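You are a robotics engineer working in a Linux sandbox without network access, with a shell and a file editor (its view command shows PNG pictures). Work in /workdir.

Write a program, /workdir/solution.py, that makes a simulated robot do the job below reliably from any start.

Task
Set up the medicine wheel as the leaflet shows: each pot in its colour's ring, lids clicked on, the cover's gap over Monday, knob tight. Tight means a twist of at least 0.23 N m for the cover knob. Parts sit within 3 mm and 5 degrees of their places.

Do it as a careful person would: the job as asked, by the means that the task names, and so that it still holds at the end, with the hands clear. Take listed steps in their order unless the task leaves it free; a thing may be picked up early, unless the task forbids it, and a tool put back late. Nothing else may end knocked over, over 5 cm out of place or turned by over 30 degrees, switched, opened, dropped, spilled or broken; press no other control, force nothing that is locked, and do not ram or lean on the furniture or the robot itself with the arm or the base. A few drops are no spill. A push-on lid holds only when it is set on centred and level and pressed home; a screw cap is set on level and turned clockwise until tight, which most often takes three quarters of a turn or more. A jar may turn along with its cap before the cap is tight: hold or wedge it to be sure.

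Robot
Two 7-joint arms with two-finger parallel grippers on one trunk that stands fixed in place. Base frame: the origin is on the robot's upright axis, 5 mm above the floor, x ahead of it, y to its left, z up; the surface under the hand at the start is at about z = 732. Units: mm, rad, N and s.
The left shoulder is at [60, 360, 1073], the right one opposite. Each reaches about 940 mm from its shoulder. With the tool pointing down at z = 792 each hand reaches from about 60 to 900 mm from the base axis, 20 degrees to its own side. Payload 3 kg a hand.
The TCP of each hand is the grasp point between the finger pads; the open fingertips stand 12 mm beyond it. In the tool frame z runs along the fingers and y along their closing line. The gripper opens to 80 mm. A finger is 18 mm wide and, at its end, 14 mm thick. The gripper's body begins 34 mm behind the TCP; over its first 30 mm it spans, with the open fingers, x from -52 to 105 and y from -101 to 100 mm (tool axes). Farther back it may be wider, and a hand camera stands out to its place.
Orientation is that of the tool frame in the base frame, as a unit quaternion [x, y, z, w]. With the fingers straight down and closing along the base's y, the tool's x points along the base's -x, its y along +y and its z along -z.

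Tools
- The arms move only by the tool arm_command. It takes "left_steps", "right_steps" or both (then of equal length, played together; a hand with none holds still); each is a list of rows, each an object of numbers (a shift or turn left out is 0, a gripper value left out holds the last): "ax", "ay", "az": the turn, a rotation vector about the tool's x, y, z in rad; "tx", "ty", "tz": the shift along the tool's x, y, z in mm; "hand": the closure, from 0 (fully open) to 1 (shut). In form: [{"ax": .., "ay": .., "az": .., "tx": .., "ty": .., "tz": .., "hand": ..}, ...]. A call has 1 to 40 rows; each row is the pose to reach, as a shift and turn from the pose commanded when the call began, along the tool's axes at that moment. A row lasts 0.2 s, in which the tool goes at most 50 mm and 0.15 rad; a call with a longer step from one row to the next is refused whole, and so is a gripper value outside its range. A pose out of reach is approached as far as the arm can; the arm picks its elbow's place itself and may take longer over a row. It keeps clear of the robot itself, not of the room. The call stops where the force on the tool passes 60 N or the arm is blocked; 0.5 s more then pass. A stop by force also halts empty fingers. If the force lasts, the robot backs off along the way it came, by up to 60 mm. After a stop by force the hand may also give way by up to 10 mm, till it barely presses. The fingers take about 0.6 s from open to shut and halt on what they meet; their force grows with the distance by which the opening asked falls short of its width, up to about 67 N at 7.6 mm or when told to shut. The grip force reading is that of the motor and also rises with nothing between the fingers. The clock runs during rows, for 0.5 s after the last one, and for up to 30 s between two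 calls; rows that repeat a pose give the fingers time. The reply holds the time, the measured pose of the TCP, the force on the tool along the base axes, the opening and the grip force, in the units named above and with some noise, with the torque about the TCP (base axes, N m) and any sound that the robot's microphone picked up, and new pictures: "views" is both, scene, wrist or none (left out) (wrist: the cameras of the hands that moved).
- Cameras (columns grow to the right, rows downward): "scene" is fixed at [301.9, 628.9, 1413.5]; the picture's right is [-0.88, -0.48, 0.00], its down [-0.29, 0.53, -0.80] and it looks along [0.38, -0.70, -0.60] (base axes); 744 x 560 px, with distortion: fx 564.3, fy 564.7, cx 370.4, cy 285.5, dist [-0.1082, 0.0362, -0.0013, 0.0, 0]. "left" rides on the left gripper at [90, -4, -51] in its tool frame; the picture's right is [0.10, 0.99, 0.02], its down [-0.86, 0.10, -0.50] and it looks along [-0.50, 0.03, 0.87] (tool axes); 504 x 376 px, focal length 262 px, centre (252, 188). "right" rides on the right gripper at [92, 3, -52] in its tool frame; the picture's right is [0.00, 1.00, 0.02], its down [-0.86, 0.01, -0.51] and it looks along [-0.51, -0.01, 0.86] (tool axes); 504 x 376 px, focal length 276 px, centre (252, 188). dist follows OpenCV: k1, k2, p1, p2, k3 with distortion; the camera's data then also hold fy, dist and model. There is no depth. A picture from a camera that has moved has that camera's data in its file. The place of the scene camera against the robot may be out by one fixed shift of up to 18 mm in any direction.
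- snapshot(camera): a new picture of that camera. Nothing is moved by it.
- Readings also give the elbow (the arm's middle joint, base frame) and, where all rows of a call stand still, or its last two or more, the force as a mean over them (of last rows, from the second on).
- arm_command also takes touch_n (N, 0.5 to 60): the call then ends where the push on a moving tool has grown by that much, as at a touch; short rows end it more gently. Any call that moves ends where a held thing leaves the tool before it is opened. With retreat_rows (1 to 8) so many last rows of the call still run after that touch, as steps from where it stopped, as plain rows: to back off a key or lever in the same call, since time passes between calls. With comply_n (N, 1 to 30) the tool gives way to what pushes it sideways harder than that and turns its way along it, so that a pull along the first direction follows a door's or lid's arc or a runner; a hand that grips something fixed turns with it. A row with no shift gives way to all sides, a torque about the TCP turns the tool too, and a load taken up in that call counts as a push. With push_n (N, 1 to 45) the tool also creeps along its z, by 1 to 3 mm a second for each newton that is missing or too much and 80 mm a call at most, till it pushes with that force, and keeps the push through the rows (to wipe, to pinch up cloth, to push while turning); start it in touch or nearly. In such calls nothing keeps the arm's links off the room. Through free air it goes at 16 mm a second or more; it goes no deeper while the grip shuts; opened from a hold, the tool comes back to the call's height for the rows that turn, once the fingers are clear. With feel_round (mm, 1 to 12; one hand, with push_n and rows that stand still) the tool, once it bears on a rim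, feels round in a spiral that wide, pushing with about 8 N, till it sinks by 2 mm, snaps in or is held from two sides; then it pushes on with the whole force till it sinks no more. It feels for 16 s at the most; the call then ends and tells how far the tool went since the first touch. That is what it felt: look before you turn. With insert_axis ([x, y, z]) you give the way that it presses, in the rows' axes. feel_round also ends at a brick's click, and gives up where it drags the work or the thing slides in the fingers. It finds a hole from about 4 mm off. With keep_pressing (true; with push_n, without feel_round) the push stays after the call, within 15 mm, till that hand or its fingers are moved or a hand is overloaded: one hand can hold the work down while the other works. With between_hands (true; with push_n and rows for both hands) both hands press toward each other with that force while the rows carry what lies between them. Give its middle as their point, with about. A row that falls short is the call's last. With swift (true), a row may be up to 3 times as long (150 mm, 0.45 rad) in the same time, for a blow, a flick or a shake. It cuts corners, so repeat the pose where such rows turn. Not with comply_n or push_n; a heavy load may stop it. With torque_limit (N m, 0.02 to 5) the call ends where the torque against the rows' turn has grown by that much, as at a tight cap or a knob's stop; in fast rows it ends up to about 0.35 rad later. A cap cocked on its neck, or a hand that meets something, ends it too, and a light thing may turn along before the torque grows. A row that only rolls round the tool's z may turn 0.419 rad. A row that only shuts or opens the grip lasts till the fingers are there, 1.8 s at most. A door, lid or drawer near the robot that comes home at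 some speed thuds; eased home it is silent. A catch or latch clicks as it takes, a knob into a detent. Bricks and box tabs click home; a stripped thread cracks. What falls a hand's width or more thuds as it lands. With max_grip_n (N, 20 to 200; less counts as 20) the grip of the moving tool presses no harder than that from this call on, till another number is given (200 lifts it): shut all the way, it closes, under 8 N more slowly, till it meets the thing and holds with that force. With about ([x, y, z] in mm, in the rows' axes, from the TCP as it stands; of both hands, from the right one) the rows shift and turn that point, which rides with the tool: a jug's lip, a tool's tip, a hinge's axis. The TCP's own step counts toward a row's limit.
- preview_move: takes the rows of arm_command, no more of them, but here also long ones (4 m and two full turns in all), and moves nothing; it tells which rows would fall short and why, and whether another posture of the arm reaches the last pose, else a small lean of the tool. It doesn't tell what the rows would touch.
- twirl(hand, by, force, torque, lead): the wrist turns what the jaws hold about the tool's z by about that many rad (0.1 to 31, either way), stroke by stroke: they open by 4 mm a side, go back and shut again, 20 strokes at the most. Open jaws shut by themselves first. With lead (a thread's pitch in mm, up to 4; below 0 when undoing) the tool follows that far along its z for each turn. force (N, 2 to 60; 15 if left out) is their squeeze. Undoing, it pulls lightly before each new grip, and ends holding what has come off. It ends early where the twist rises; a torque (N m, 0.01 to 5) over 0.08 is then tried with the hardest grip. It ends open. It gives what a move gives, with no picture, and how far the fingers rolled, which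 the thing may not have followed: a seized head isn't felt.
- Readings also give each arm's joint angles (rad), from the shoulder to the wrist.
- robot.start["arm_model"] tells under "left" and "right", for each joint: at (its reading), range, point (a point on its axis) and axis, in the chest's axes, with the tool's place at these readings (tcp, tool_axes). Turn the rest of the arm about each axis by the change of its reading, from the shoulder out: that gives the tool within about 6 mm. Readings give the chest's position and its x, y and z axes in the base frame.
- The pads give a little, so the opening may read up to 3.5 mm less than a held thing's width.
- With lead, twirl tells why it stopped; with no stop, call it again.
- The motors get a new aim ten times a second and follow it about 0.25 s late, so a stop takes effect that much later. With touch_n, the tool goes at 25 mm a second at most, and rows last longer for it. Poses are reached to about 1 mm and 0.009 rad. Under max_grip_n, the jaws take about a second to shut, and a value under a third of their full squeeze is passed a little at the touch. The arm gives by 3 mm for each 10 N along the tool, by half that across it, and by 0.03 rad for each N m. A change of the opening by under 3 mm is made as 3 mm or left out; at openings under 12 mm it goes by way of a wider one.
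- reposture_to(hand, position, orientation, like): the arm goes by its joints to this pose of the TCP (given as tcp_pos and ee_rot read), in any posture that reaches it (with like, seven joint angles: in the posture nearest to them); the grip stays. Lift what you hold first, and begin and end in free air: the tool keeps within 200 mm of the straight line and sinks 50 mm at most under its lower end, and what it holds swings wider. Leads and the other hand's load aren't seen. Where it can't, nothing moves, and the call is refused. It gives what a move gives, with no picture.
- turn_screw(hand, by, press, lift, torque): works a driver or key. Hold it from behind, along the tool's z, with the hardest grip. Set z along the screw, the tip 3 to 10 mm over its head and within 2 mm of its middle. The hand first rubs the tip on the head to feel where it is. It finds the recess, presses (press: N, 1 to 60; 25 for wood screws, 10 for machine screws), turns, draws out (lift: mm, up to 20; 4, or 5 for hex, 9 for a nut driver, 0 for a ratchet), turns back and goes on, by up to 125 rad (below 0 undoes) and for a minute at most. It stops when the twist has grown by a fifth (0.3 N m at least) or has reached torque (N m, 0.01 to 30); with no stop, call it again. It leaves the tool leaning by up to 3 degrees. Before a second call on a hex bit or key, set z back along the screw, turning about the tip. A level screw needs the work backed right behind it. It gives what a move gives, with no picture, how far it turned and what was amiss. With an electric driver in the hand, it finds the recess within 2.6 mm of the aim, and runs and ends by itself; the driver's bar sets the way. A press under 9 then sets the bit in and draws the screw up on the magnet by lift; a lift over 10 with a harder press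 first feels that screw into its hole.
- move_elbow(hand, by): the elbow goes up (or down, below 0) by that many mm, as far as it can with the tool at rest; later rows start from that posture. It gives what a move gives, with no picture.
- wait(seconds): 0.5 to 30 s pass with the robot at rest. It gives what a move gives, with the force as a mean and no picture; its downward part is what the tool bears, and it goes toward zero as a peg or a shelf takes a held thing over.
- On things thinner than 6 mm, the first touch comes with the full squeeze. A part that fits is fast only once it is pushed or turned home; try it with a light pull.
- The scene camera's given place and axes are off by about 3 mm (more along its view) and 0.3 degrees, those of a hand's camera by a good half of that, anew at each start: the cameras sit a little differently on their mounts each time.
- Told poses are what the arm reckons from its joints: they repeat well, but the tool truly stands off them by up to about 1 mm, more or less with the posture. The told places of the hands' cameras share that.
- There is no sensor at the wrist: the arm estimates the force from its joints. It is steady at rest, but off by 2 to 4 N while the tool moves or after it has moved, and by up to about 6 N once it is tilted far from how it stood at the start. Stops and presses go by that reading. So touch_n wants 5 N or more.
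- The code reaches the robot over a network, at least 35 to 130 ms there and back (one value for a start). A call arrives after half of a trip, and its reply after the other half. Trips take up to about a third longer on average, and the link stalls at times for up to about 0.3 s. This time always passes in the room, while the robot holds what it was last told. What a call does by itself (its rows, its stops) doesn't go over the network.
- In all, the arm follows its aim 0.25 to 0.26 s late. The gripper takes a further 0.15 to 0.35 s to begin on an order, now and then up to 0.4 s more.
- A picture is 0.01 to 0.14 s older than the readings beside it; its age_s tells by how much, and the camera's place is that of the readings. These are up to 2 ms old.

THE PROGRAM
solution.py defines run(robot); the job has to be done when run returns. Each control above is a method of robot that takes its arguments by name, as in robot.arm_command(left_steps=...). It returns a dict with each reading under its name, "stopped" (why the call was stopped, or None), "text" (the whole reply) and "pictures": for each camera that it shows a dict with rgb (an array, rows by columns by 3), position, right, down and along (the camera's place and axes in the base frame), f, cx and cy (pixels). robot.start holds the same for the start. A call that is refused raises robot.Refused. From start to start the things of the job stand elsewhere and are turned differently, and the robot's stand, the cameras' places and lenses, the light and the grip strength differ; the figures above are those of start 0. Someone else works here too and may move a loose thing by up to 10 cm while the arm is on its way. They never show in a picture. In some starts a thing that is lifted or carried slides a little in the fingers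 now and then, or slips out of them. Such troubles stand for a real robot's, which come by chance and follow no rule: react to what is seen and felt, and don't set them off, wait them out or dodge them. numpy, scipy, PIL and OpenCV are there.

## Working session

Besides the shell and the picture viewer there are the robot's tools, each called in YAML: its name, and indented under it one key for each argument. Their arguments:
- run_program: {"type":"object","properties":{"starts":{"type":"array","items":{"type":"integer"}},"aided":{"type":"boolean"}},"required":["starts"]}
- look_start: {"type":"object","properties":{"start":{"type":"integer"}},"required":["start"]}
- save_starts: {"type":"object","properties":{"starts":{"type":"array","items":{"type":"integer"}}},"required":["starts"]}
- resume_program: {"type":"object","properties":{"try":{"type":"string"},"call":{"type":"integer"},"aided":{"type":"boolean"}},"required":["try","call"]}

Start 0 reads:
time_s: 0.0
left_tcp_pos: [405.6, 61.7, 1103.8]
left_ee_rot: [-0.002, 1.0, -0.001, -0.001]
left_wrist_force: [0.0, 0.0, 0.0]
left_ft_torque: [0.0, 0.0, 0.0]
left_finger_gap: 80.0
left_finger_force: 0.2
left_joint angles: [0.564, -0.302, 0.136, 2.307, 0.047, 1.133, 0.677]
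left_elbow: [41.0, 359.0, 1398.9]
right_tcp_pos: [480.8, -278.0, 1059.8]
right_ee_rot: [0.0, 1.0, 0.0, -0.001]
right_wrist_force: [0.0, 0.0, 0.0]
right_ft_torque: [0.0, 0.0, 0.0]
right_finger_gap: 80.0
right_finger_force: 0.0
right_joint angles: [0.096, -0.347, 0.093, 2.468, 0.037, 1.019, 0.164]
right_elbow: [28.9, -355.1, 1398.1]
chest position: [0.0, -0.0, 1072.9]
chest axes: [[1.0, -0.0002, 0.0], [0.0002, 1.0, 0.0], [0.0, 0.0, 1.0]]
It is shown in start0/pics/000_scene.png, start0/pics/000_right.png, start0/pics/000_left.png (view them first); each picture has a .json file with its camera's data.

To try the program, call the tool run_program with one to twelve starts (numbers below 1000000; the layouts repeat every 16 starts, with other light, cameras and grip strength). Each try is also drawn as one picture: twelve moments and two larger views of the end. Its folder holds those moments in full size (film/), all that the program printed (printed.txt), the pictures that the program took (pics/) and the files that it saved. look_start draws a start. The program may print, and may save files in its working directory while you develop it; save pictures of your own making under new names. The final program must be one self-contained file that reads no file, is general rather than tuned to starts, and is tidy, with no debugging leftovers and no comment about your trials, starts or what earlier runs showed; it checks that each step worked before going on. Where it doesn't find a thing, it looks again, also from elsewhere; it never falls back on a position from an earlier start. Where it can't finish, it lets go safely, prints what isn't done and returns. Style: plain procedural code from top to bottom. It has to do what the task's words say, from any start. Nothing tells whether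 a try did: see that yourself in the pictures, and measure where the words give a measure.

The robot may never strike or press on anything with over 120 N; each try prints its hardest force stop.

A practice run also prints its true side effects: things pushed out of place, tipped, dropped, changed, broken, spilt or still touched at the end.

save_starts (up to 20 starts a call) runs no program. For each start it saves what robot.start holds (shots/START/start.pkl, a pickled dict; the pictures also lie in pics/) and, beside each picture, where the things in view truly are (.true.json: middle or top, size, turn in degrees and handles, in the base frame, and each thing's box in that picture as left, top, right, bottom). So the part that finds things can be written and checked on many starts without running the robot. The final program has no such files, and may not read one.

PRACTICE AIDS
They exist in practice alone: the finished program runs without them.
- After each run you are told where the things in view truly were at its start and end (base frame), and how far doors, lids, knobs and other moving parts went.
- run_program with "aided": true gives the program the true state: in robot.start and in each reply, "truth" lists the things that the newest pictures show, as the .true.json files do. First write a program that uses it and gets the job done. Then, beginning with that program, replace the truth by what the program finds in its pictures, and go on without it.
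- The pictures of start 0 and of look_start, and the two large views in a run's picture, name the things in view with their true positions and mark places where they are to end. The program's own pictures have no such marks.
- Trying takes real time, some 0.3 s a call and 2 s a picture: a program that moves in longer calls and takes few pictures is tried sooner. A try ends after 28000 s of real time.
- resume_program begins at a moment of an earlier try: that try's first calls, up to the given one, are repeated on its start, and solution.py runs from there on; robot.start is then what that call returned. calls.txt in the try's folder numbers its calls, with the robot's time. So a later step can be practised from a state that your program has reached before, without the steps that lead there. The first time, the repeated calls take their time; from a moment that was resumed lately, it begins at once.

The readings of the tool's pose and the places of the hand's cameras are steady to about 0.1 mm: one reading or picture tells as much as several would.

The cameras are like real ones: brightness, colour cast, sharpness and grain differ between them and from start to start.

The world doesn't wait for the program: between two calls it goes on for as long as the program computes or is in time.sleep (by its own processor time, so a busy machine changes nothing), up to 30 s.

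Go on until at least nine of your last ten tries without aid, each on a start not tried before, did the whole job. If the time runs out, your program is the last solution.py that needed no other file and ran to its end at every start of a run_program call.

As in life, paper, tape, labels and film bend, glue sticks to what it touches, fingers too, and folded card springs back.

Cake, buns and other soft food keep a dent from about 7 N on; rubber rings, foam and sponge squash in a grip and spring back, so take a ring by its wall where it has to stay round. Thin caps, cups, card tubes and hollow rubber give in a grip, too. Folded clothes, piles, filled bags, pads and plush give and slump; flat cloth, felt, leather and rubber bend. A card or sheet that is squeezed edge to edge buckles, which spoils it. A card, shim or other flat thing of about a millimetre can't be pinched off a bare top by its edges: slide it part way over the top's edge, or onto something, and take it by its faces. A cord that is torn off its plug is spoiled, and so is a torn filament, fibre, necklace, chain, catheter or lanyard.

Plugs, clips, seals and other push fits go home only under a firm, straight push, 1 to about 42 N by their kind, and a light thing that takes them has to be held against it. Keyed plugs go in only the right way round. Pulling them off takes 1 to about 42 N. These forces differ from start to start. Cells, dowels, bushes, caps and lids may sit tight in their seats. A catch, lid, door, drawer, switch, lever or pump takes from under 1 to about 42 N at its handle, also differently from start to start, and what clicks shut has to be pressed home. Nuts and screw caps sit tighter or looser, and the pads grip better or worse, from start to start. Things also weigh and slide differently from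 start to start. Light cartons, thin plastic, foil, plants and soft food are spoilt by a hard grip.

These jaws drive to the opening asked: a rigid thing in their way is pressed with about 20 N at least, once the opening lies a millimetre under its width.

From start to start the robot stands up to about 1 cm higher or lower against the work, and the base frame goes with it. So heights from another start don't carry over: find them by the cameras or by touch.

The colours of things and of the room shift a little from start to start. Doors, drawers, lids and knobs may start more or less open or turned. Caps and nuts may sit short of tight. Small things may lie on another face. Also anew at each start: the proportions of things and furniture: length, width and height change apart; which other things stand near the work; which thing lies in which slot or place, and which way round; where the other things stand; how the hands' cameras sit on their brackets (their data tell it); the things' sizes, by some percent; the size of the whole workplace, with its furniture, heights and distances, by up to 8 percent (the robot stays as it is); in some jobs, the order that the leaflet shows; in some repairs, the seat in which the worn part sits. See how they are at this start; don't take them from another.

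```bash
cd /workdir; ls -laR . | head -50; cat start0/pics/*.json; nproc; free -g
```

```text
.:
total 16
drwxr-xr-x  4 agent agent 4096 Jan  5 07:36 .
drwxr-xr-x 22 root  root  4096 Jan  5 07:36 ..
drwxr-xr-x  2 agent agent 4096 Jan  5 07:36 pics
drwxr-xr-x  3 agent agent 4096 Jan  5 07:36 start0

./pics:
total 8
drwxr-xr-x 2 agent agent 4096 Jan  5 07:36 .
drwxr-xr-x 4 agent agent 4096 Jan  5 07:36 ..

./start0:
total 12
drwxr-xr-x 3 agent agent 4096 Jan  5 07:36 .
drwxr-xr-x 4 agent agent 4096 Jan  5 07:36 ..
drwxr-xr-x 2 agent agent 4096 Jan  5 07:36 pics

./start0/pics:
total 1148
drwxr-xr-x 2 agent agent   4096 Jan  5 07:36 .
drwxr-xr-x 3 agent agent   4096 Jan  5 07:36 ..
-rw-r--r-- 1 agent agent    196 Jan  1  1970 000_left.json
-rw-r--r-- 1 agent agent 252018 Jan  1  1970 000_left.png
-rw-r--r-- 1 agent agent    199 Jan  1  1970 000_right.json
-rw-r--r-- 1 agent agent 240703 Jan  1  1970 000_right.png
-rw-r--r-- 1 agent agent    271 Jan  1  1970 000_scene.json
-rw-r--r-- 1 agent agent 656307 Jan  1  1970 000_scene.png
{"position": [315.7, 57.7, 1155.0], "right": [-0.1047, 0.9943, -0.0226], "down": [0.8631, 0.1022, 0.4945], "along": [0.4941, 0.0323, -0.8689], "f": 262.2, "cx": 252.0, "cy": 188.0, "age_s": 0.029}{"position": [387.6, -274.9, 1113.6], "right": [-0.0018, 0.9998, -0.0176], "down": [0.8625, 0.0104, 0.5058], "along": [0.5059, -0.0142, -0.8624], "f": 275.9, "cx": 252.0, "cy": 188.0, "age_s": 0.046}{"position": [301.9, 628.9, 1413.5], "right": [-0.8773, -0.48, 0.0], "down": [-0.2876, 0.5257, -0.8006], "along": [0.3843, -0.7023, -0.5992], "f": 564.3, "cx": 370.4, "cy": 285.5, "fy": 564.7, "dist": [-0.1082, 0.0362, -0.0013, 0.0, 0], "model": "radial", "age_s": 0.042}2
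               total        used        free      shared  buff/cache   available
Mem:               3           0           3           0           0           3
Swap:              0           0           0
```

View /workdir/start0/pics/000_scene.png

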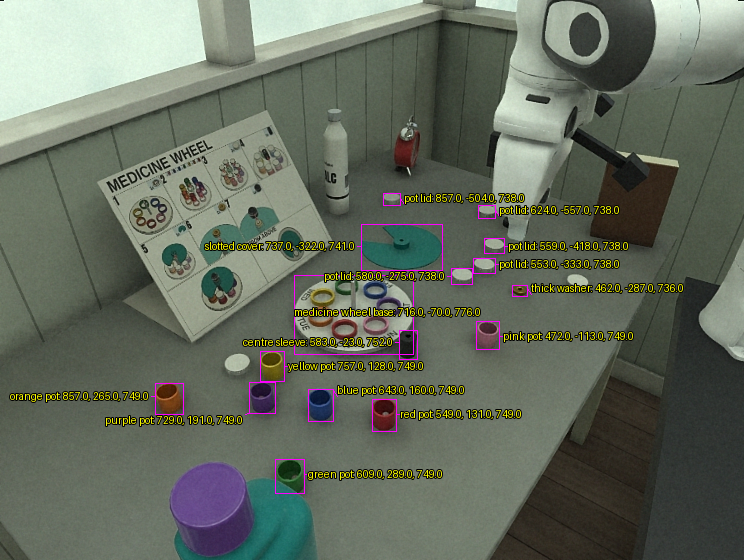

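View /workdir/start0/pics/000_right.png

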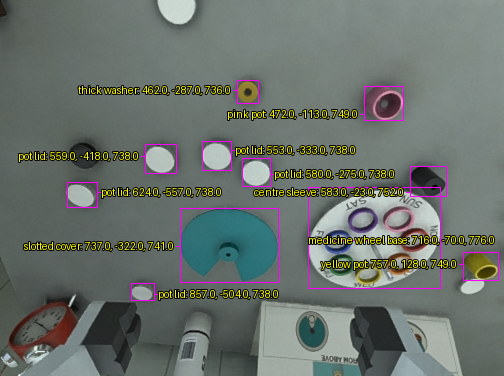

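View /workdir/start0/pics/000_left.png

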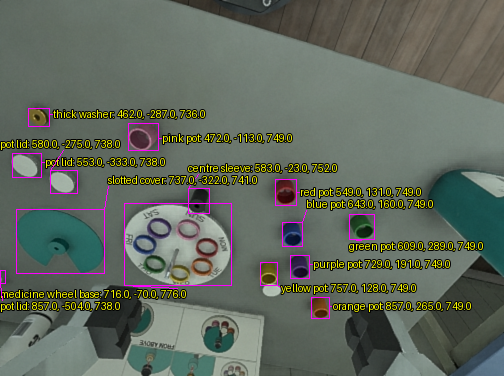

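save_starts:
  starts: [0,1,2,3,4,5,6,7,8,9,10,11,12,13,14,15]

```text
shots/0: start.pkl, pics/000_scene.true.json, pics/000_right.true.json, pics/000_left.true.json
shots/1: start.pkl, pics/000_scene.true.json, pics/000_right.true.json, pics/000_left.true.json
shots/2: start.pkl, pics/000_scene.true.json, pics/000_right.true.json, pics/000_left.true.json
shots/3: start.pkl, pics/000_scene.true.json, pics/000_right.true.json, pics/000_left.true.json
shots/4: start.pkl, pics/000_scene.true.json, pics/000_right.true.json, pics/000_left.true.json
shots/5: start.pkl, pics/000_scene.true.json, pics/000_right.true.json, pics/000_left.true.json
shots/6: start.pkl, pics/000_scene.true.json, pics/000_right.true.json, pics/000_left.true.json
shots/7: start.pkl, pics/000_scene.true.json, pics/000_right.true.json, pics/000_left.true.json
shots/8: start.pkl, pics/000_scene.true.json, pics/000_right.true.json, pics/000_left.true.json
shots/9: start.pkl, pics/000_scene.true.json, pics/000_right.true.json, pics/000_left.true.json
shots/10: start.pkl, pics/000_scene.true.json, pics/000_right.true.json, pics/000_left.true.json
shots/11: start.pkl, pics/000_scene.true.json, pics/000_right.true.json, pics/000_left.true.json
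shots/12: start.pkl, pics/000_scene.true.json, pics/000_right.true.json, pics/000_left.true.json
shots/13: start.pkl, pics/000_scene.true.json, pics/000_right.true.json, pics/000_left.true.json
shots/14: start.pkl, pics/000_scene.true.json, pics/000_right.true.json, pics/000_left.true.json
shots/15: start.pkl, pics/000_scene.true.json, pics/000_right.true.json, pics/000_left.true.json
```

```bash
cd /workdir; ls -R shots | head -40; cat shots/0/pics/*scene*.true.json; python3 -c "
import pickle
d=pickle.load(open('shots/0/start.pkl','rb'))
for k,v in d.items():
    if k!='pictures': print(k,v)
for k,v in d['pictures'].items(): print(k,{a:b for a,b in v.items() if a!='rgb'})
"; python3 -c "import cv2,scipy,numpy,sys;print(cv2.__version__,scipy.__version__,numpy.__version__,sys.version)"; pip list 2>/dev/null
```

```text
shots:
0
1
10
11
12
13
14
15
2
3
4
5
6
7
8
9

shots/0:
pics
start.pkl

shots/0/pics:
000_left.json
000_left.png
000_left.true.json
000_right.json
000_right.png
000_right.true.json
000_scene.json
000_scene.png
000_scene.true.json

shots/1:
pics
start.pkl

shots/1/pics:
000_left.json
000_left.png
{"time_s": 0.0, "things": [{"name": "medicine wheel base", "centre": [716.0, -70.0, 776.0], "size": [222.0, 222.0, 88.0], "yaw": -164.0, "tilt": 0, "foot_top_z": [732.0, 821.0], "box": [294, 275, 413, 354]}, {"name": "red pot", "centre": [549.0, 131.0, 749.0], "size": [36.0, 36.0, 34.0], "yaw": 94.0, "tilt": 0, "foot_top_z": [732.0, 766.0], "box": [372, 399, 396, 431]}, {"name": "orange pot", "centre": [857.0, 265.0, 749.0], "size": [36.0, 36.0, 34.0], "yaw": 15.0, "tilt": 0, "foot_top_z": [732.0, 766.0], "box": [155, 383, 183, 414]}, {"name": "yellow pot", "centre": [757.0, 128.0, 749.0], "size": [36.0, 36.0, 34.0], "yaw": 23.0, "tilt": 0, "foot_top_z": [732.0, 766.0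], "box": [260, 351, 284, 381]}, {"name": "green pot", "centre": [609.0, 289.0, 749.0], "size": [36.0, 36.0, 34.0], "yaw": -124.0, "tilt": 0, "foot_top_z": [732.0, 766.0], "box": [275, 459, 304, 493]}, {"name": "blue pot", "centre": [643.0, 160.0, 749.0], "size": [36.0, 36.0, 34.0], "yaw": -118.0, "tilt": 0, "foot_top_z": [732.0, 766.0], "box": [308, 389, 333, 421]}, {"name": "purple pot", "centre": [729.0, 191.0, 749.0], "size": [36.0, 36.0, 34.0], "yaw": -26.0, "tilt": 0, "foot_top_z": [732.0, 766.0], "box": [249, 382, 275, 413]}, {"name": "pink pot", "centre": [472.0, -113.0, 749.0], "size": [36.0, 36.0, 34.0], "yaw": -123.0, "tilt": 0, "foot_top_z": [732.0, 766.0], "box": [476, 321, 499, 349]}, {"name": "centre sleeve", "centre": [583.0, -23.0, 752.0], "size": [30.0, 30.0, 40.0], "yaw": 19.0, "tilt": 0, "foot_top_z": [732.0, 772.0], "box": [399, 330, 417, 359]}, {"name": "slotted cover", "centre": [737.0, -322.0, 741.0], "size": [179.0, 171.0, 17.0], "yaw": 80.0, "tilt": 0, "foot_top_z": [732.0, 749.0], "box": [361, 224, 442, 270]}, {"name": "thick washer", "centre": [462.0, -287.0, 736.0], "size": [27.0, 27.0, 7.0], "yaw": -85.0, "tilt": 0, "foot_top_z": [732.0, 740.0], "box": [512, 285, 527, 296]}, {"name": "pot lid", "centre": [553.0, -333.0, 738.0], "size": [42.0, 42.0, 11.0], "yaw": 5.0, "tilt": 0, "foot_top_z": [732.0, 743.0], "box": [473, 258, 495, 273]}, {"name": "pot lid", "centre": [857.0, -504.0, 738.0], "size": [42.0, 42.0, 11.0], "yaw": 59.0, "tilt": 0, "foot_top_z": [732.0, 743.0], "box": [383, 193, 400, 205]}, {"name": "pot lid", "centre": [624.0, -557.0, 738.0], "size": [42.0, 42.0, 11.0], "yaw": -146.0, "tilt": 0, "foot_top_z": [732.0, 743.0], "box": [478, 205, 495, 218]}, {"name": "pot lid", "centre": [559.0, -418.0, 738.0], "size": [42.0, 42.0, 11.0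], "yaw": -94.0, "tilt": 0, "foot_top_z": [732.0, 743.0], "box": [484, 238, 504, 253]}, {"name": "pot lid", "centre": [580.0, -275.0, 738.0], "size": [42.0, 42.0, 11.0], "yaw": 29.0, "tilt": 0, "foot_top_z": [732.0, 743.0], "box": [451, 268, 472, 284]}]}stopped None
text time_s: 0.0
left_tcp_pos: [405.6, 61.7, 1103.8]
left_ee_rot: [-0.002, 1.0, -0.001, -0.001]
left_wrist_force: [0.0, 0.0, 0.0]
left_ft_torque: [0.0, 0.0, 0.0]
left_finger_gap: 80.0
left_finger_force: 0.2
left_joint angles: [0.564, -0.302, 0.136, 2.307, 0.047, 1.133, 0.677]
left_elbow: [41.0, 359.0, 1398.9]
right_tcp_pos: [480.8, -278.0, 1059.8]
right_ee_rot: [0.0, 1.0, 0.0, -0.001]
right_wrist_force: [0.0, 0.0, 0.0]
right_ft_torque: [0.0, 0.0, 0.0]
right_finger_gap: 80.0
right_finger_force: 0.0
right_joint angles: [0.096, -0.347, 0.093, 2.468, 0.037, 1.019, 0.164]
right_elbow: [28.9, -355.1, 1398.1]
chest position: [0.0, -0.0, 1072.9]
chest axes: [[1.0, -0.0002, 0.0], [0.0002, 1.0, 0.0], [0.0, 0.0, 1.0]]
time_s 0.0
left_tcp_pos [405.6, 61.7, 1103.8]
left_ee_rot [-0.002, 1.0, -0.001, -0.001]
left_wrist_force [0.0, 0.0, 0.0]
left_ft_torque [0.0, 0.0, 0.0]
left_finger_gap 80.0
left_finger_force 0.2
left_joint angles [0.564, -0.302, 0.136, 2.307, 0.047, 1.133, 0.677]
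left_elbow [41.0, 359.0, 1398.9]
right_tcp_pos [480.8, -278.0, 1059.8]
right_ee_rot [0.0, 1.0, 0.0, -0.001]
right_wrist_force [0.0, 0.0, 0.0]
right_ft_torque [0.0, 0.0, 0.0]
right_finger_gap 80.0
right_finger_force 0.0
right_joint angles [0.096, -0.347, 0.093, 2.468, 0.037, 1.019, 0.164]
right_elbow [28.9, -355.1, 1398.1]
chest position [0.0, -0.0, 1072.9]
chest axes [[1.0, -0.0002, 0.0], [0.0002, 1.0, 0.0], [0.0, 0.0, 1.0]]
arm_model {'left': {'at': [0.56461, -0.30142, 0.13544, 2.30802, 0.0466, 1.13272, 0.67736], 'range': [[-2.86234, 2.86234], [-1.72788, 1.72788], [-2.86234, 2.86234], [0.10472, 3.03687], [-2.86234, 2.86234], [-0.57596, 3.12414], [-3.64774, 2.07694]], 'point': [[60.0, 360.0, 0.0], [60.0, 360.0, 0.0], [-19.3, 410.2, 301.8], [40.7, 359.0, 326.0], [337.2, 117.0, 237.8], [337.2, 117.0, 237.8], [405.8, 61.9, 130.8]], 'axis': [[0.0, 0.0, -1.0], [0.535, 0.8448, 0.0], [0.2508, -0.1588, -0.9549], [0.639, 0.7682, 0.0401], [-0.707, 0.566, 0.4242], [0.6242, 0.7813, -0.0021], [0.0012, 0.0017, 1.0]], 'slides': [False, False, False, False, False, False, False], 'tcp': [405.7, 61.7, 30.8], 'tool_axes': [[-1.0, -0.0033, 0.0012], [-0.0033, 1.0, -0.0017], [-0.0012, -0.0017, -1.0]]}, 'right': {'at': [0.09599, -0.34662, 0.09198, 2.46877, 0.03665, 1.01927, 0.16336], 'range': [[-2.86234, 2.86234], [-1.72788, 1.72788], [-2.86234, 2.86234], [0.10472, 3.03687], [-2.86234, 2.86234], [-0.57596, 3.12414], [-3.64774, 2.07694]], 'point': [[60.0, -360.0, 0.0], [60.0, -360.0, 0.0], [-46.9, -370.3, 297.2], [29.3, -355.3, 325.1], [394.1, -292.2, 193.8], [394.1, -292.2, 193.8], [480.8, -277.9, 86.7]], 'axis': [[0.0, 0.0, 1.0], [-0.0958, 0.9954, 0.0], [-0.3382, -0.0325, 0.9405], [-0.1814, 0.9829, -0.0312], [0.84, 0.1384, -0.5247], [-0.1625, 0.9867, 0.0], [-0.0009, -0.0001, -1.0]], 'slides':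 [False, False, False, False, False, False, False], 'tcp': [480.7, -277.9, -13.3], 'tool_axes': [[-1.0, 0.0001, 0.0009], [0.0001, 1.0, -0.0001], [-0.0009, -0.0001, -1.0]]}}
scene {'position': array([ 301.9,  628.9, 1413.5]), 'right': array([-0.8773, -0.48  ,  0.    ]), 'down': array([-0.2876,  0.5257, -0.8006]), 'along': array([ 0.3843, -0.7023, -0.5992]), 'f': 564.3, 'cx': 370.4, 'cy': 285.5, 'fy': 564.7, 'dist': array([-0.1082,  0.0362, -0.0013,  0.    ,  0.    ]), 'model': 'radial', 'age_s': 0.042}
right {'position': array([ 387.6, -274.9, 1113.6]), 'right': array([-0.0018,  0.9998, -0.0176]), 'down': array([0.8625, 0.0104, 0.5058]), 'along': array([ 0.5059, -0.0142, -0.8624]), 'f': 275.9, 'cx': 252.0, 'cy': 188.0, 'age_s': 0.046}
left {'position': array([ 315.7,   57.7, 1155. ]), 'right': array([-0.1047,  0.9943, -0.0226]), 'down': array([0.8631, 0.1022, 0.4945]), 'along': array([ 0.4941,  0.0323, -0.8689]), 'f': 262.2, 'cx': 252.0, 'cy': 188.0, 'age_s': 0.029}
4.12.0 1.16.1 2.3.5 3.13.15 (main, Aug  5 2026, 12:25:43) [GCC 15.3.0]
```

```bash
cd /workdir; mkdir -p v; python3 -c "
from PIL import Image
for g in range(4):
    W=Image.new('RGB',(1488,1120))
    for i in range(4):
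        W.paste(Image.open(f'shots/{g*4+i}/pics/000_scene.png'),((i%2)*744,(i//2)*560))
    W.save(f'v/sc{g}.png')
im=Image.open('shots/0/pics/000_scene.png').crop((90,100,350,350)).resize((1300,1250),Image.LANCZOS);im.save('v/leaf.png')
"
python3 - <<'E'
import json,glob
for s in range(16):
    T={}
    for c in ['scene','left','right']:
        for t in json.load(open(f'/workdir/shots/{s}/pics/000_{c}.true.json'))['things']:
            T[(t['name'],tuple(t['centre']))]=t
    print('--',s)
    for k in sorted(T):
        t=T[k]; print('  ',t['name'],t['centre'],t['size'],t['yaw'],t['tilt'],t['foot_top_z'],{a:b for a,b in t.items() if a not in('name','centre','size','yaw','tilt','foot_top_z','box')})
E
```

```text
-- 0
   blue pot [643.0, 160.0, 749.0] [36.0, 36.0, 34.0] -118.0 0 [732.0, 766.0] {}
   centre sleeve [583.0, -23.0, 752.0] [30.0, 30.0, 40.0] 19.0 0 [732.0, 772.0] {}
   green pot [609.0, 289.0, 749.0] [36.0, 36.0, 34.0] -124.0 0 [732.0, 766.0] {}
   medicine wheel base [716.0, -70.0, 776.0] [222.0, 222.0, 88.0] -164.0 0 [732.0, 821.0] {}
   orange pot [857.0, 265.0, 749.0] [36.0, 36.0, 34.0] 15.0 0 [732.0, 766.0] {}
   pink pot [472.0, -113.0, 749.0] [36.0, 36.0, 34.0] -123.0 0 [732.0, 766.0] {}
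   pot lid [553.0, -333.0, 738.0] [42.0, 42.0, 11.0] 5.0 0 [732.0, 743.0] {}
   pot lid [559.0, -418.0, 738.0] [42.0, 42.0, 11.0] -94.0 0 [732.0, 743.0] {}
   pot lid [580.0, -275.0, 738.0] [42.0, 42.0, 11.0] 29.0 0 [732.0, 743.0] {}
   pot lid [624.0, -557.0, 738.0] [42.0, 42.0, 11.0] -146.0 0 [732.0, 743.0] {}
   pot lid [857.0, -504.0, 738.0] [42.0, 42.0, 11.0] 59.0 0 [732.0, 743.0] {}
   purple pot [729.0, 191.0, 749.0] [36.0, 36.0, 34.0] -26.0 0 [732.0, 766.0] {}
   red pot [549.0, 131.0, 749.0] [36.0, 36.0, 34.0] 94.0 0 [732.0, 766.0] {}
   slotted cover [737.0, -322.0, 741.0] [179.0, 171.0, 17.0] 80.0 0 [732.0, 749.0] {}
   thick washer [462.0, -287.0, 736.0] [27.0, 27.0, 7.0] -85.0 0 [732.0, 740.0] {}
   yellow pot [757.0, 128.0, 749.0] [36.0, 36.0, 34.0] 23.0 0 [732.0, 766.0] {}
-- 1
   blue pot [377.0, 229.0, 719.0] [30.0, 30.0, 36.0] -11.0 0 [701.0, 737.0] {}
   centre sleeve [722.0, 263.0, 722.0] [25.0, 25.0, 43.0] 5.0 0 [701.0, 744.0] {}
   green pot [455.0, 309.0, 719.0] [30.0, 30.0, 36.0] 56.0 0 [701.0, 737.0] {}
   medicine wheel base [625.0, 78.0, 749.0] [184.0, 184.0, 96.0] 93.0 0 [701.0, 797.0] {}
   orange pot [613.0, 358.0, 719.0] [30.0, 30.0, 36.0] 150.0 0 [701.0, 737.0] {}
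   pink pot [406.0, 122.0, 719.0] [30.0, 30.0, 36.0] 24.0 0 [701.0, 737.0] {}
   pot lid [420.0, -330.0, 707.0] [35.0, 35.0, 12.0] 108.0 0 [701.0, 713.0] {}
   pot lid [474.0, 158.0, 707.0] [35.0, 35.0, 12.0] -66.0 0 [701.0, 713.0] {}
   pot lid [508.0, -104.0, 707.0] [35.0, 35.0, 12.0] 175.0 0 [701.0, 713.0] {}
   pot lid [625.0, -366.0, 707.0] [35.0, 35.0, 12.0] -96.0 0 [701.0, 713.0] {}
   pot lid [703.0, 431.0, 707.0] [35.0, 35.0, 12.0] 157.0 0 [701.0, 713.0] {}
   purple pot [584.0, 267.0, 719.0] [30.0, 30.0, 36.0] 130.0 0 [701.0, 737.0] {}
   red pot [506.0, -40.0, 719.0] [30.0, 30.0, 36.0] 89.0 0 [701.0, 737.0] {}
   slotted cover [789.0, -228.0, 710.0] [149.0, 142.0, 18.0] 74.0 0 [701.0, 719.0] {}
   thick washer [397.0, -12.0, 705.0] [23.0, 23.0, 8.0] -107.0 0 [701.0, 709.0] {}
   yellow pot [435.0, 263.0, 719.0] [30.0, 30.0, 36.0] -15.0 0 [701.0, 737.0] {}
-- 2
   blue pot [510.0, 229.0, 828.0] [34.0, 34.0, 36.0] -145.0 0 [810.0, 846.0] {}
   centre sleeve [458.0, 106.0, 831.0] [28.0, 28.0, 43.0] 42.0 0 [810.0, 853.0] {}
   green pot [484.0, 169.0, 828.0] [34.0, 34.0, 36.0] -84.0 0 [810.0, 846.0] {}
   medicine wheel base [708.0, -113.0, 857.0] [208.0, 208.0, 95.0] -110.0 0 [810.0, 905.0] {}
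   orange pot [766.0, 210.0, 828.0] [34.0, 34.0, 36.0] -126.0 0 [810.0, 846.0] {}
   pink pot [654.0, 118.0, 828.0] [34.0, 34.0, 36.0] -12.0 0 [810.0, 846.0] {}
   pot lid [394.0, -253.0, 816.0] [39.0, 39.0, 12.0] 82.0 0 [810.0, 822.0] {}
   pot lid [515.0, -24.0, 816.0] [39.0, 39.0, 12.0] 73.0 0 [810.0, 822.0] {}
   pot lid [533.0, -347.0, 816.0] [39.0, 39.0, 12.0] -23.0 0 [810.0, 822.0] {}
   pot lid [546.0, -265.0, 816.0] [39.0, 39.0, 12.0] -175.0 0 [810.0, 822.0] {}
   pot lid [551.0, -508.0, 816.0] [39.0, 39.0, 12.0] -156.0 0 [810.0, 822.0] {}
   purple pot [752.0, 114.0, 828.0] [34.0, 34.0, 36.0] 71.0 0 [810.0, 846.0] {}
   red pot [856.0, 89.0, 828.0] [34.0, 34.0, 36.0] -66.0 0 [810.0, 846.0] {}
   slotted cover [834.0, -382.0, 819.0] [168.0, 161.0, 18.0] -3.0 0 [810.0, 828.0] {}
   thick washer [659.0, -386.0, 814.0] [26.0, 26.0, 8.0] 78.0 0 [810.0, 818.0] {}
   yellow pot [837.0, 205.0, 828.0] [34.0, 34.0, 36.0] -90.0 0 [810.0, 846.0] {}
-- 3
   blue pot [797.0, -38.0, 781.0] [34.0, 34.0, 35.0] -102.0 0 [764.0, 799.0] {}
   centre sleeve [735.0, 195.0, 785.0] [28.0, 28.0, 41.0] 89.0 0 [764.0, 805.0] {}
   green pot [658.0, 329.0, 781.0] [34.0, 34.0, 35.0] 119.0 0 [764.0, 799.0] {}
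   medicine wheel base [551.0, -21.0, 810.0] [207.0, 207.0, 91.0] -163.0 0 [764.0, 855.0] {}
   orange pot [627.0, 147.0, 781.0] [34.0, 34.0, 35.0] -32.0 0 [764.0, 799.0] {}
   pink pot [689.0, 172.0, 781.0] [34.0, 34.0, 35.0] 67.0 0 [764.0, 799.0] {}
   pot lid [522.0, -237.0, 770.0] [39.0, 39.0, 12.0] 171.0 0 [764.0, 776.0] {}
   pot lid [604.0, -265.0, 770.0] [39.0, 39.0, 12.0] 158.0 0 [764.0, 776.0] {}
   pot lid [748.0, -131.0, 770.0] [39.0, 39.0, 12.0] 23.0 0 [764.0, 776.0] {}
   pot lid [809.0, 103.0, 770.0] [39.0, 39.0, 12.0] -142.0 0 [764.0, 776.0] {}
   pot lid [845.0, -243.0, 770.0] [39.0, 39.0, 12.0] 50.0 0 [764.0, 776.0] {}
   purple pot [717.0, -26.0, 781.0] [34.0, 34.0, 35.0] -5.0 0 [764.0, 799.0] {}
   red pot [540.0, 276.0, 781.0] [34.0, 34.0, 35.0] -143.0 0 [764.0, 799.0] {}
   slotted cover [776.0, -345.0, 773.0] [168.0, 160.0, 17.0] -84.0 0 [764.0, 781.0] {}
   thick washer [586.0, -342.0, 768.0] [26.0, 26.0, 8.0] -94.0 0 [764.0, 772.0] {}
   yellow pot [815.0, -151.0, 781.0] [34.0, 34.0, 35.0] -41.0 0 [764.0, 799.0] {}
-- 4
   blue pot [502.0, 182.0, 798.0] [34.0, 34.0, 37.0] -24.0 0 [780.0, 817.0] {}
   centre sleeve [716.0, 409.0, 802.0] [28.0, 28.0, 45.0] 109.0 0 [780.0, 824.0] {}
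   green pot [623.0, 35.0, 798.0] [34.0, 34.0, 37.0] 61.0 0 [780.0, 817.0] {}
   medicine wheel base [440.0, -24.0, 829.0] [213.0, 213.0, 99.0] -172.0 0 [780.0, 878.0] {}
   orange pot [720.0, 218.0, 798.0] [34.0, 34.0, 37.0] 26.0 0 [780.0, 817.0] {}
   pink pot [746.0, 278.0, 798.0] [34.0, 34.0, 37.0] 36.0 0 [780.0, 817.0] {}
   pot lid [531.0, -348.0, 786.0] [40.0, 40.0, 12.0] 94.0 0 [780.0, 792.0] {}
   pot lid [638.0, 218.0, 786.0] [40.0, 40.0, 12.0] -72.0 0 [780.0, 792.0] {}
   pot lid [660.0, -374.0, 786.0] [40.0, 40.0, 12.0] -83.0 0 [780.0, 792.0] {}
   pot lid [724.0, -59.0, 786.0] [40.0, 40.0, 12.0] 30.0 0 [780.0, 792.0] {}
   pot lid [798.0, 42.0, 786.0] [40.0, 40.0, 12.0] -27.0 0 [780.0, 792.0] {}
   purple pot [676.0, 260.0, 798.0] [34.0, 34.0, 37.0] -157.0 0 [780.0, 817.0] {}
   red pot [721.0, 105.0, 798.0] [34.0, 34.0, 37.0] -40.0 0 [780.0, 817.0] {}
   slotted cover [862.0, -356.0, 789.0] [172.0, 164.0, 19.0] 125.0 0 [780.0, 798.0] {}
   thick washer [700.0, -330.0, 784.0] [26.0, 26.0, 8.0] -75.0 0 [780.0, 788.0] {}
   yellow pot [529.0, 316.0, 798.0] [34.0, 34.0, 37.0] 38.0 0 [780.0, 817.0] {}
-- 5
   blue pot [635.0, 334.0, 757.0] [34.0, 34.0, 34.0] 38.0 0 [740.0, 774.0] {}
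   centre sleeve [581.0, 80.0, 760.0] [28.0, 28.0, 41.0] -108.0 0 [740.0, 781.0] {}
   green pot [901.0, 234.0, 757.0] [34.0, 34.0, 34.0] -120.0 0 [740.0, 774.0] {}
   medicine wheel base [752.0, 50.0, 785.0] [212.0, 212.0, 90.0] -93.0 0 [740.0, 830.0] {}
   orange pot [890.0, 333.0, 757.0] [34.0, 34.0, 34.0] 148.0 0 [740.0, 774.0] {}
   pink pot [782.0, 335.0, 757.0] [34.0, 34.0, 34.0] -4.0 0 [740.0, 774.0] {}
   pot lid [434.0, -284.0, 746.0] [40.0, 40.0, 11.0] -63.0 0 [740.0, 751.0] {}
   pot lid [500.0, -220.0, 746.0] [40.0, 40.0, 11.0] 71.0 0 [740.0, 751.0] {}
   pot lid [535.0, 17.0, 746.0] [40.0, 40.0, 11.0] -95.0 0 [740.0, 751.0] {}
   pot lid [540.0, -315.0, 746.0] [40.0, 40.0, 11.0] -33.0 0 [740.0, 751.0] {}
   pot lid [819.0, 231.0, 746.0] [40.0, 40.0, 11.0] 77.0 0 [740.0, 751.0] {}
   purple pot [744.0, 198.0, 757.0] [34.0, 34.0, 34.0] 21.0 0 [740.0, 774.0] {}
   red pot [859.0, 431.0, 757.0] [34.0, 34.0, 34.0] -129.0 0 [740.0, 774.0] {}
   slotted cover [875.0, -257.0, 749.0] [171.0, 163.0, 17.0] -107.0 0 [740.0, 757.0] {}
   thick washer [685.0, -424.0, 744.0] [26.0, 26.0, 8.0] 86.0 0 [740.0, 748.0] {}
   yellow pot [538.0, 135.0, 757.0] [34.0, 34.0, 34.0] 58.0 0 [740.0, 774.0] {}
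-- 6
   blue pot [692.0, 386.0, 773.0] [31.0, 31.0, 33.0] -88.0 0 [757.0, 789.0] {}
   centre sleeve [480.0, 204.0, 776.0] [26.0, 26.0, 39.0] 30.0 0 [757.0, 796.0] {}
   green pot [796.0, 260.0, 773.0] [31.0, 31.0, 33.0] 38.0 0 [757.0, 789.0] {}
   medicine wheel base [656.0, 16.0, 800.0] [192.0, 192.0, 86.0] -80.0 0 [757.0, 843.0] {}
   orange pot [715.0, 204.0, 773.0] [31.0, 31.0, 33.0] -164.0 0 [757.0, 789.0] {}
   pink pot [465.0, 78.0, 773.0] [31.0, 31.0, 33.0] 49.0 0 [757.0, 789.0] {}
   pot lid [460.0, -273.0, 762.0] [36.0, 36.0, 11.0] -8.0 0 [757.0, 767.0] {}
   pot lid [469.0, -116.0, 762.0] [36.0, 36.0, 11.0] 28.0 0 [757.0, 767.0] {}
   pot lid [613.0, -279.0, 762.0] [36.0, 36.0, 11.0] -2.0 0 [757.0, 767.0] {}
   pot lid [716.0, -149.0, 762.0] [36.0, 36.0, 11.0] -96.0 0 [757.0, 767.0] {}
   pot lid [796.0, -59.0, 762.0] [36.0, 36.0, 11.0] 87.0 0 [757.0, 767.0] {}
   purple pot [444.0, 26.0, 773.0] [31.0, 31.0, 33.0] 153.0 0 [757.0, 789.0] {}
   red pot [766.0, 322.0, 773.0] [31.0, 31.0, 33.0] -17.0 0 [757.0, 789.0] {}
   slotted cover [866.0, -233.0, 765.0] [156.0, 149.0, 16.0] -80.0 0 [757.0, 773.0] {}
   thick washer [624.0, -141.0, 760.0] [24.0, 24.0, 7.0] -89.0 0 [757.0, 764.0] {}
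   yellow pot [632.0, 246.0, 773.0] [31.0, 31.0, 33.0] -46.0 0 [757.0, 789.0] {}
-- 7
   blue pot [729.0, 265.0, 671.0] [32.0, 32.0, 32.0] -90.0 0 [655.0, 687.0] {}
   centre sleeve [560.0, 230.0, 674.0] [26.0, 26.0, 38.0] 115.0 0 [655.0, 693.0] {}
   green pot [809.0, -114.0, 671.0] [32.0, 32.0, 32.0] -95.0 0 [655.0, 687.0] {}
   medicine wheel base [601.0, -138.0, 697.0] [195.0, 195.0, 83.0] 57.0 0 [655.0, 739.0] {}
   orange pot [806.0, -47.0, 671.0] [32.0, 32.0, 32.0] -72.0 0 [655.0, 687.0] {}
   pink pot [720.0, 88.0, 671.0] [32.0, 32.0, 32.0] -92.0 0 [655.0, 687.0] {}
   pot lid [418.0, -501.0, 661.0] [37.0, 37.0, 11.0] 39.0 0 [655.0, 666.0] {}
   pot lid [480.0, -428.0, 661.0] [37.0, 37.0, 11.0] -22.0 0 [655.0, 666.0] {}
   pot lid [489.0, -303.0, 661.0] [37.0, 37.0, 11.0] 88.0 0 [655.0, 666.0] {}
   pot lid [620.0, -523.0, 661.0] [37.0, 37.0, 11.0] -115.0 0 [655.0, 666.0] {}
   pot lid [807.0, 127.0, 661.0] [37.0, 37.0, 11.0] 174.0 0 [655.0, 666.0] {}
   purple pot [769.0, 184.0, 671.0] [32.0, 32.0, 32.0] 117.0 0 [655.0, 687.0] {}
   red pot [541.0, 118.0, 671.0] [32.0, 32.0, 32.0] -100.0 0 [655.0, 687.0] {}
   slotted cover [885.0, -416.0, 663.0] [158.0, 151.0, 16.0] -105.0 0 [655.0, 671.0] {}
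   thick washer [570.0, -483.0, 659.0] [24.0, 24.0, 7.0] 130.0 0 [655.0, 662.0] {}
   yellow pot [547.0, 35.0, 671.0] [32.0, 32.0, 32.0] -17.0 0 [655.0, 687.0] {}
-- 8
   blue pot [698.0, 259.0, 823.0] [33.0, 33.0, 37.0] -38.0 0 [804.0, 841.0] {}
   centre sleeve [494.0, 278.0, 826.0] [27.0, 27.0, 44.0] -154.0 0 [804.0, 849.0] {}
   green pot [901.0, 453.0, 823.0] [33.0, 33.0, 37.0] 1.0 0 [804.0, 841.0] {}
   medicine wheel base [602.0, 35.0, 853.0] [204.0, 204.0, 98.0] 35.0 0 [804.0, 902.0] {}
   orange pot [543.0, 400.0, 823.0] [33.0, 33.0, 37.0] 95.0 0 [804.0, 841.0] {}
   pink pot [613.0, 393.0, 823.0] [33.0, 33.0, 37.0] 153.0 0 [804.0, 841.0] {}
   pot lid [471.0, -350.0, 810.0] [38.0, 38.0, 12.0] 135.0 0 [804.0, 817.0] {}
   pot lid [501.0, -264.0, 810.0] [38.0, 38.0, 12.0] -49.0 0 [804.0, 817.0] {}
   pot lid [671.0, -427.0, 810.0] [38.0, 38.0, 12.0] -121.0 0 [804.0, 817.0] {}
   pot lid [760.0, -122.0, 810.0] [38.0, 38.0, 12.0] 113.0 0 [804.0, 817.0] {}
   pot lid [803.0, 64.0, 810.0] [38.0, 38.0, 12.0] 12.0 0 [804.0, 817.0] {}
   purple pot [621.0, 311.0, 823.0] [33.0, 33.0, 37.0] -108.0 0 [804.0, 841.0] {}
   red pot [809.0, 234.0, 823.0] [33.0, 33.0, 37.0] -60.0 0 [804.0, 841.0] {}
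   slotted cover [900.0, -221.0, 814.0] [165.0, 157.0, 19.0] 174.0 0 [804.0, 823.0] {}
   thick washer [766.0, -224.0, 808.0] [25.0, 25.0, 8.0] 12.0 0 [804.0, 813.0] {}
   yellow pot [411.0, 440.0, 823.0] [33.0, 33.0, 37.0] 66.0 0 [804.0, 841.0] {}
-- 9
   blue pot [582.0, 149.0, 707.0] [32.0, 32.0, 30.0] 158.0 0 [692.0, 722.0] {}
   centre sleeve [578.0, 266.0, 710.0] [26.0, 26.0, 36.0] -6.0 0 [692.0, 728.0] {}
   green pot [694.0, 164.0, 707.0] [32.0, 32.0, 30.0] 117.0 0 [692.0, 722.0] {}
   medicine wheel base [571.0, 0.0, 731.0] [198.0, 198.0, 80.0] -1.0 0 [692.0, 771.0] {}
   orange pot [590.0, 391.0, 707.0] [32.0, 32.0, 30.0] 117.0 0 [692.0, 722.0] {}
   pink pot [634.0, 432.0, 707.0] [32.0, 32.0, 30.0] 45.0 0 [692.0, 722.0] {}
   pot lid [407.0, -85.0, 697.0] [37.0, 37.0, 10.0] 129.0 0 [692.0, 702.0] {}
   pot lid [536.0, -381.0, 697.0] [37.0, 37.0, 10.0] 5.0 0 [692.0, 702.0] {}
   pot lid [556.0, -138.0, 697.0] [37.0, 37.0, 10.0] -21.0 0 [692.0, 702.0] {}
   pot lid [609.0, -194.0, 697.0] [37.0, 37.0, 10.0] -94.0 0 [692.0, 702.0] {}
   pot lid [736.0, 376.0, 697.0] [37.0, 37.0, 10.0] -6.0 0 [692.0, 702.0] {}
   purple pot [727.0, -42.0, 707.0] [32.0, 32.0, 30.0] 154.0 0 [692.0, 722.0] {}
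   red pot [503.0, 232.0, 707.0] [32.0, 32.0, 30.0] -125.0 0 [692.0, 722.0] {}
   slotted cover [795.0, -229.0, 699.0] [160.0, 153.0, 15.0] -48.0 0 [692.0, 707.0] {}
   thick washer [698.0, 7.0, 695.0] [25.0, 25.0, 7.0] 38.0 0 [692.0, 698.0] {}
   yellow pot [459.0, 270.0, 707.0] [32.0, 32.0, 30.0] 162.0 0 [692.0, 722.0] {}
-- 10
   blue pot [725.0, 155.0, 660.0] [33.0, 33.0, 34.0] -145.0 0 [643.0, 677.0] {}
   centre sleeve [778.0, 231.0, 663.0] [27.0, 27.0, 41.0] 122.0 0 [643.0, 684.0] {}
   green pot [602.0, 156.0, 660.0] [33.0, 33.0, 34.0] -65.0 0 [643.0, 677.0] {}
   medicine wheel base [618.0, -34.0, 688.0] [201.0, 201.0, 90.0] -120.0 0 [643.0, 733.0] {}
   orange pot [548.0, 325.0, 660.0] [33.0, 33.0, 34.0] -45.0 0 [643.0, 677.0] {}
   pink pot [351.0, 55.0, 660.0] [33.0, 33.0, 34.0] -123.0 0 [643.0, 677.0] {}
   pot lid [327.0, -202.0, 649.0] [38.0, 38.0, 11.0] -117.0 0 [643.0, 654.0] {}
   pot lid [475.0, -260.0, 649.0] [38.0, 38.0, 11.0] 159.0 0 [643.0, 654.0] {}
   pot lid [557.0, 252.0, 649.0] [38.0, 38.0, 11.0] 76.0 0 [643.0, 654.0] {}
   pot lid [562.0, -213.0, 649.0] [38.0, 38.0, 11.0] -35.0 0 [643.0, 654.0] {}
   pot lid [743.0, 82.0, 649.0] [38.0, 38.0, 11.0] 40.0 0 [643.0, 654.0] {}
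   purple pot [707.0, 326.0, 660.0] [33.0, 33.0, 34.0] -35.0 0 [643.0, 677.0] {}
   red pot [668.0, 224.0, 660.0] [33.0, 33.0, 34.0] -31.0 0 [643.0, 677.0] {}
   slotted cover [706.0, -299.0, 652.0] [163.0, 155.0, 17.0] -87.0 0 [643.0, 660.0] {}
   thick washer [429.0, -429.0, 647.0] [25.0, 25.0, 8.0] 25.0 0 [643.0, 651.0] {}
   yellow pot [449.0, 263.0, 660.0] [33.0, 33.0, 34.0] 26.0 0 [643.0, 677.0] {}
-- 11
   blue pot [685.0, 505.0, 735.0] [38.0, 38.0, 34.0] -92.0 0 [718.0, 753.0] {}
   centre sleeve [808.0, 324.0, 739.0] [31.0, 31.0, 41.0] -94.0 0 [718.0, 759.0] {}
   green pot [848.0, 451.0, 735.0] [38.0, 38.0, 34.0] 75.0 0 [718.0, 753.0] {}
   medicine wheel base [687.0, 72.0, 764.0] [236.0, 236.0, 91.0] -15.0 0 [718.0, 809.0] {}
   orange pot [479.0, 211.0, 735.0] [38.0, 38.0, 34.0] 15.0 0 [718.0, 753.0] {}
   pink pot [861.0, 234.0, 735.0] [38.0, 38.0, 34.0] 176.0 0 [718.0, 753.0] {}
   pot lid [484.0, -376.0, 724.0] [44.0, 44.0, 11.0] -28.0 0 [718.0, 730.0] {}
   pot lid [511.0, -161.0, 724.0] [44.0, 44.0, 11.0] -153.0 0 [718.0, 730.0] {}
   pot lid [714.0, -207.0, 724.0] [44.0, 44.0, 11.0] 109.0 0 [718.0, 730.0] {}
   pot lid [738.0, -289.0, 724.0] [44.0, 44.0, 11.0] 41.0 0 [718.0, 730.0] {}
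   pot lid [748.0, -419.0, 724.0] [44.0, 44.0, 11.0] 147.0 0 [718.0, 730.0] {}
   purple pot [419.0, 432.0, 735.0] [38.0, 38.0, 34.0] -96.0 0 [718.0, 753.0] {}
   red pot [760.0, 511.0, 735.0] [38.0, 38.0, 34.0] -61.0 0 [718.0, 753.0] {}
   slotted cover [896.0, -198.0, 727.0] [191.0, 182.0, 17.0] 82.0 0 [718.0, 735.0] {}
   thick washer [528.0, -78.0, 722.0] [29.0, 29.0, 8.0] -94.0 0 [718.0, 726.0] {}
   yellow pot [563.0, 333.0, 735.0] [38.0, 38.0, 34.0] 150.0 0 [718.0, 753.0] {}
-- 12
   blue pot [764.0, 149.0, 697.0] [35.0, 35.0, 36.0] 30.0 0 [679.0, 715.0] {}
   centre sleeve [545.0, 337.0, 701.0] [29.0, 29.0, 43.0] 46.0 0 [679.0, 722.0] {}
   green pot [518.0, 225.0, 697.0] [35.0, 35.0, 36.0] 112.0 0 [679.0, 715.0] {}
   medicine wheel base [622.0, 113.0, 727.0] [219.0, 219.0, 95.0] -92.0 0 [679.0, 774.0] {}
   orange pot [456.0, 96.0, 697.0] [35.0, 35.0, 36.0] 4.0 0 [679.0, 715.0] {}
   pink pot [788.0, 509.0, 697.0] [35.0, 35.0, 36.0] -55.0 0 [679.0, 715.0] {}
   pot lid [527.0, -132.0, 685.0] [41.0, 41.0, 12.0] -26.0 0 [679.0, 691.0] {}
   pot lid [638.0, -58.0, 685.0] [41.0, 41.0, 12.0] 8.0 0 [679.0, 691.0] {}
   pot lid [679.0, 273.0, 685.0] [41.0, 41.0, 12.0] 97.0 0 [679.0, 691.0] {}
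   pot lid [689.0, -176.0, 685.0] [41.0, 41.0, 12.0] 134.0 0 [679.0, 691.0] {}
   pot lid [705.0, -368.0, 685.0] [41.0, 41.0, 12.0] 83.0 0 [679.0, 691.0] {}
   purple pot [383.0, 285.0, 697.0] [35.0, 35.0, 36.0] -90.0 0 [679.0, 715.0] {}
   red pot [636.0, 418.0, 697.0] [35.0, 35.0, 36.0] 112.0 0 [679.0, 715.0] {}
   slotted cover [812.0, -176.0, 688.0] [177.0, 169.0, 18.0] 88.0 0 [679.0, 697.0] {}
   thick washer [824.0, -60.0, 683.0] [27.0, 27.0, 8.0] -127.0 0 [679.0, 687.0] {}
   yellow pot [725.0, 396.0, 697.0] [35.0, 35.0, 36.0] -40.0 0 [679.0, 715.0] {}
-- 13
   blue pot [726.0, 344.0, 741.0] [34.0, 34.0, 34.0] 109.0 0 [724.0, 758.0] {}
   centre sleeve [684.0, 231.0, 744.0] [28.0, 28.0, 41.0] 22.0 0 [724.0, 765.0] {}
   green pot [437.0, 234.0, 741.0] [34.0, 34.0, 34.0] -13.0 0 [724.0, 758.0] {}
   medicine wheel base [596.0, 22.0, 769.0] [209.0, 209.0, 91.0] -92.0 0 [724.0, 814.0] {}
   orange pot [523.0, 227.0, 741.0] [34.0, 34.0, 34.0] -78.0 0 [724.0, 758.0] {}
   pink pot [616.0, 205.0, 741.0] [34.0, 34.0, 34.0] 37.0 0 [724.0, 758.0] {}
   pot lid [312.0, -276.0, 729.0] [39.0, 39.0, 11.0] 91.0 0 [724.0, 735.0] {}
   pot lid [353.0, -179.0, 729.0] [39.0, 39.0, 11.0] -138.0 0 [724.0, 735.0] {}
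   pot lid [454.0, -136.0, 729.0] [39.0, 39.0, 11.0] -162.0 0 [724.0, 735.0] {}
   pot lid [466.0, -272.0, 729.0] [39.0, 39.0, 11.0] 80.0 0 [724.0, 735.0] {}
   pot lid [572.0, -299.0, 729.0] [39.0, 39.0, 11.0] 88.0 0 [724.0, 735.0] {}
   purple pot [417.0, 27.0, 741.0] [34.0, 34.0, 34.0] 111.0 0 [724.0, 758.0] {}
   red pot [741.0, 48.0, 741.0] [34.0, 34.0, 34.0] 124.0 0 [724.0, 758.0] {}
   slotted cover [740.0, -252.0, 732.0] [169.0, 161.0, 17.0] -34.0 0 [724.0, 741.0] {}
   thick washer [555.0, -397.0, 728.0] [26.0, 26.0, 8.0] -117.0 0 [724.0, 731.0] {}
   yellow pot [706.0, 149.0, 741.0] [34.0, 34.0, 34.0] -132.0 0 [724.0, 758.0] {}
-- 14
   blue pot [356.0, 69.0, 632.0] [35.0, 35.0, 31.0] -10.0 0 [617.0, 648.0] {}
   centre sleeve [520.0, 228.0, 635.0] [29.0, 29.0, 37.0] 81.0 0 [617.0, 654.0] {}
   green pot [666.0, 426.0, 632.0] [35.0, 35.0, 31.0] -141.0 0 [617.0, 648.0] {}
   medicine wheel base [673.0, 58.0, 657.0] [216.0, 216.0, 82.0] 68.0 0 [617.0, 698.0] {}
   orange pot [408.0, 381.0, 632.0] [35.0, 35.0, 31.0] 73.0 0 [617.0, 648.0] {}
   pink pot [460.0, 45.0, 632.0] [35.0, 35.0, 31.0] 172.0 0 [617.0, 648.0] {}
   pot lid [455.0, -18.0, 622.0] [41.0, 41.0, 10.0] -163.0 0 [617.0, 627.0] {}
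   pot lid [494.0, -120.0, 622.0] [41.0, 41.0, 10.0] -121.0 0 [617.0, 627.0] {}
   pot lid [522.0, 102.0, 622.0] [41.0, 41.0, 10.0] -34.0 0 [617.0, 627.0] {}
   pot lid [586.0, 417.0, 622.0] [41.0, 41.0, 10.0] -107.0 0 [617.0, 627.0] {}
   pot lid [596.0, -108.0, 622.0] [41.0, 41.0, 10.0] -113.0 0 [617.0, 627.0] {}
   purple pot [363.0, 263.0, 632.0] [35.0, 35.0, 31.0] -63.0 0 [617.0, 648.0] {}
   red pot [540.0, 369.0, 632.0] [35.0, 35.0, 31.0] -80.0 0 [617.0, 648.0] {}
   slotted cover [823.0, -225.0, 624.0] [175.0, 166.0, 15.0] 99.0 0 [617.0, 632.0] {}
   thick washer [438.0, -280.0, 620.0] [27.0, 27.0, 7.0] -6.0 0 [617.0, 623.0] {}
   yellow pot [707.0, 325.0, 632.0] [35.0, 35.0, 31.0] -132.0 0 [617.0, 648.0] {}
-- 15
   blue pot [820.0, 239.0, 810.0] [36.0, 36.0, 35.0] 102.0 0 [793.0, 828.0] {}
   centre sleeve [561.0, 43.0, 814.0] [30.0, 30.0, 42.0] -108.0 0 [793.0, 835.0] {}
   green pot [455.0, 133.0, 810.0] [36.0, 36.0, 35.0] -172.0 0 [793.0, 828.0] {}
   medicine wheel base [703.0, -127.0, 839.0] [222.0, 222.0, 93.0] 96.0 0 [793.0, 886.0] {}
   orange pot [714.0, 202.0, 810.0] [36.0, 36.0, 35.0] -156.0 0 [793.0, 828.0] {}
   pink pot [627.0, 294.0, 810.0] [36.0, 36.0, 35.0] -154.0 0 [793.0, 828.0] {}
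   pot lid [444.0, -531.0, 798.0] [42.0, 42.0, 12.0] -107.0 0 [793.0, 804.0] {}
   pot lid [496.0, -285.0, 798.0] [42.0, 42.0, 12.0] 0.0 0 [793.0, 804.0] {}
   pot lid [588.0, -457.0, 798.0] [42.0, 42.0, 12.0] 167.0 0 [793.0, 804.0] {}
   pot lid [603.0, -295.0, 798.0] [42.0, 42.0, 12.0] 6.0 0 [793.0, 804.0] {}
   pot lid [633.0, -393.0, 798.0] [42.0, 42.0, 12.0] 145.0 0 [793.0, 804.0] {}
   purple pot [822.0, 113.0, 810.0] [36.0, 36.0, 35.0] 84.0 0 [793.0, 828.0] {}
   red pot [689.0, 57.0, 810.0] [36.0, 36.0, 35.0] -145.0 0 [793.0, 828.0] {}
   slotted cover [814.0, -479.0, 801.0] [180.0, 171.0, 18.0] -141.0 0 [793.0, 810.0] {}
   thick washer [755.0, 33.0, 796.0] [27.0, 27.0, 8.0] 76.0 0 [793.0, 800.0] {}
   yellow pot [486.0, -53.0, 810.0] [36.0, 36.0, 35.0] -142.0 0 [793.0, 828.0] {}
```

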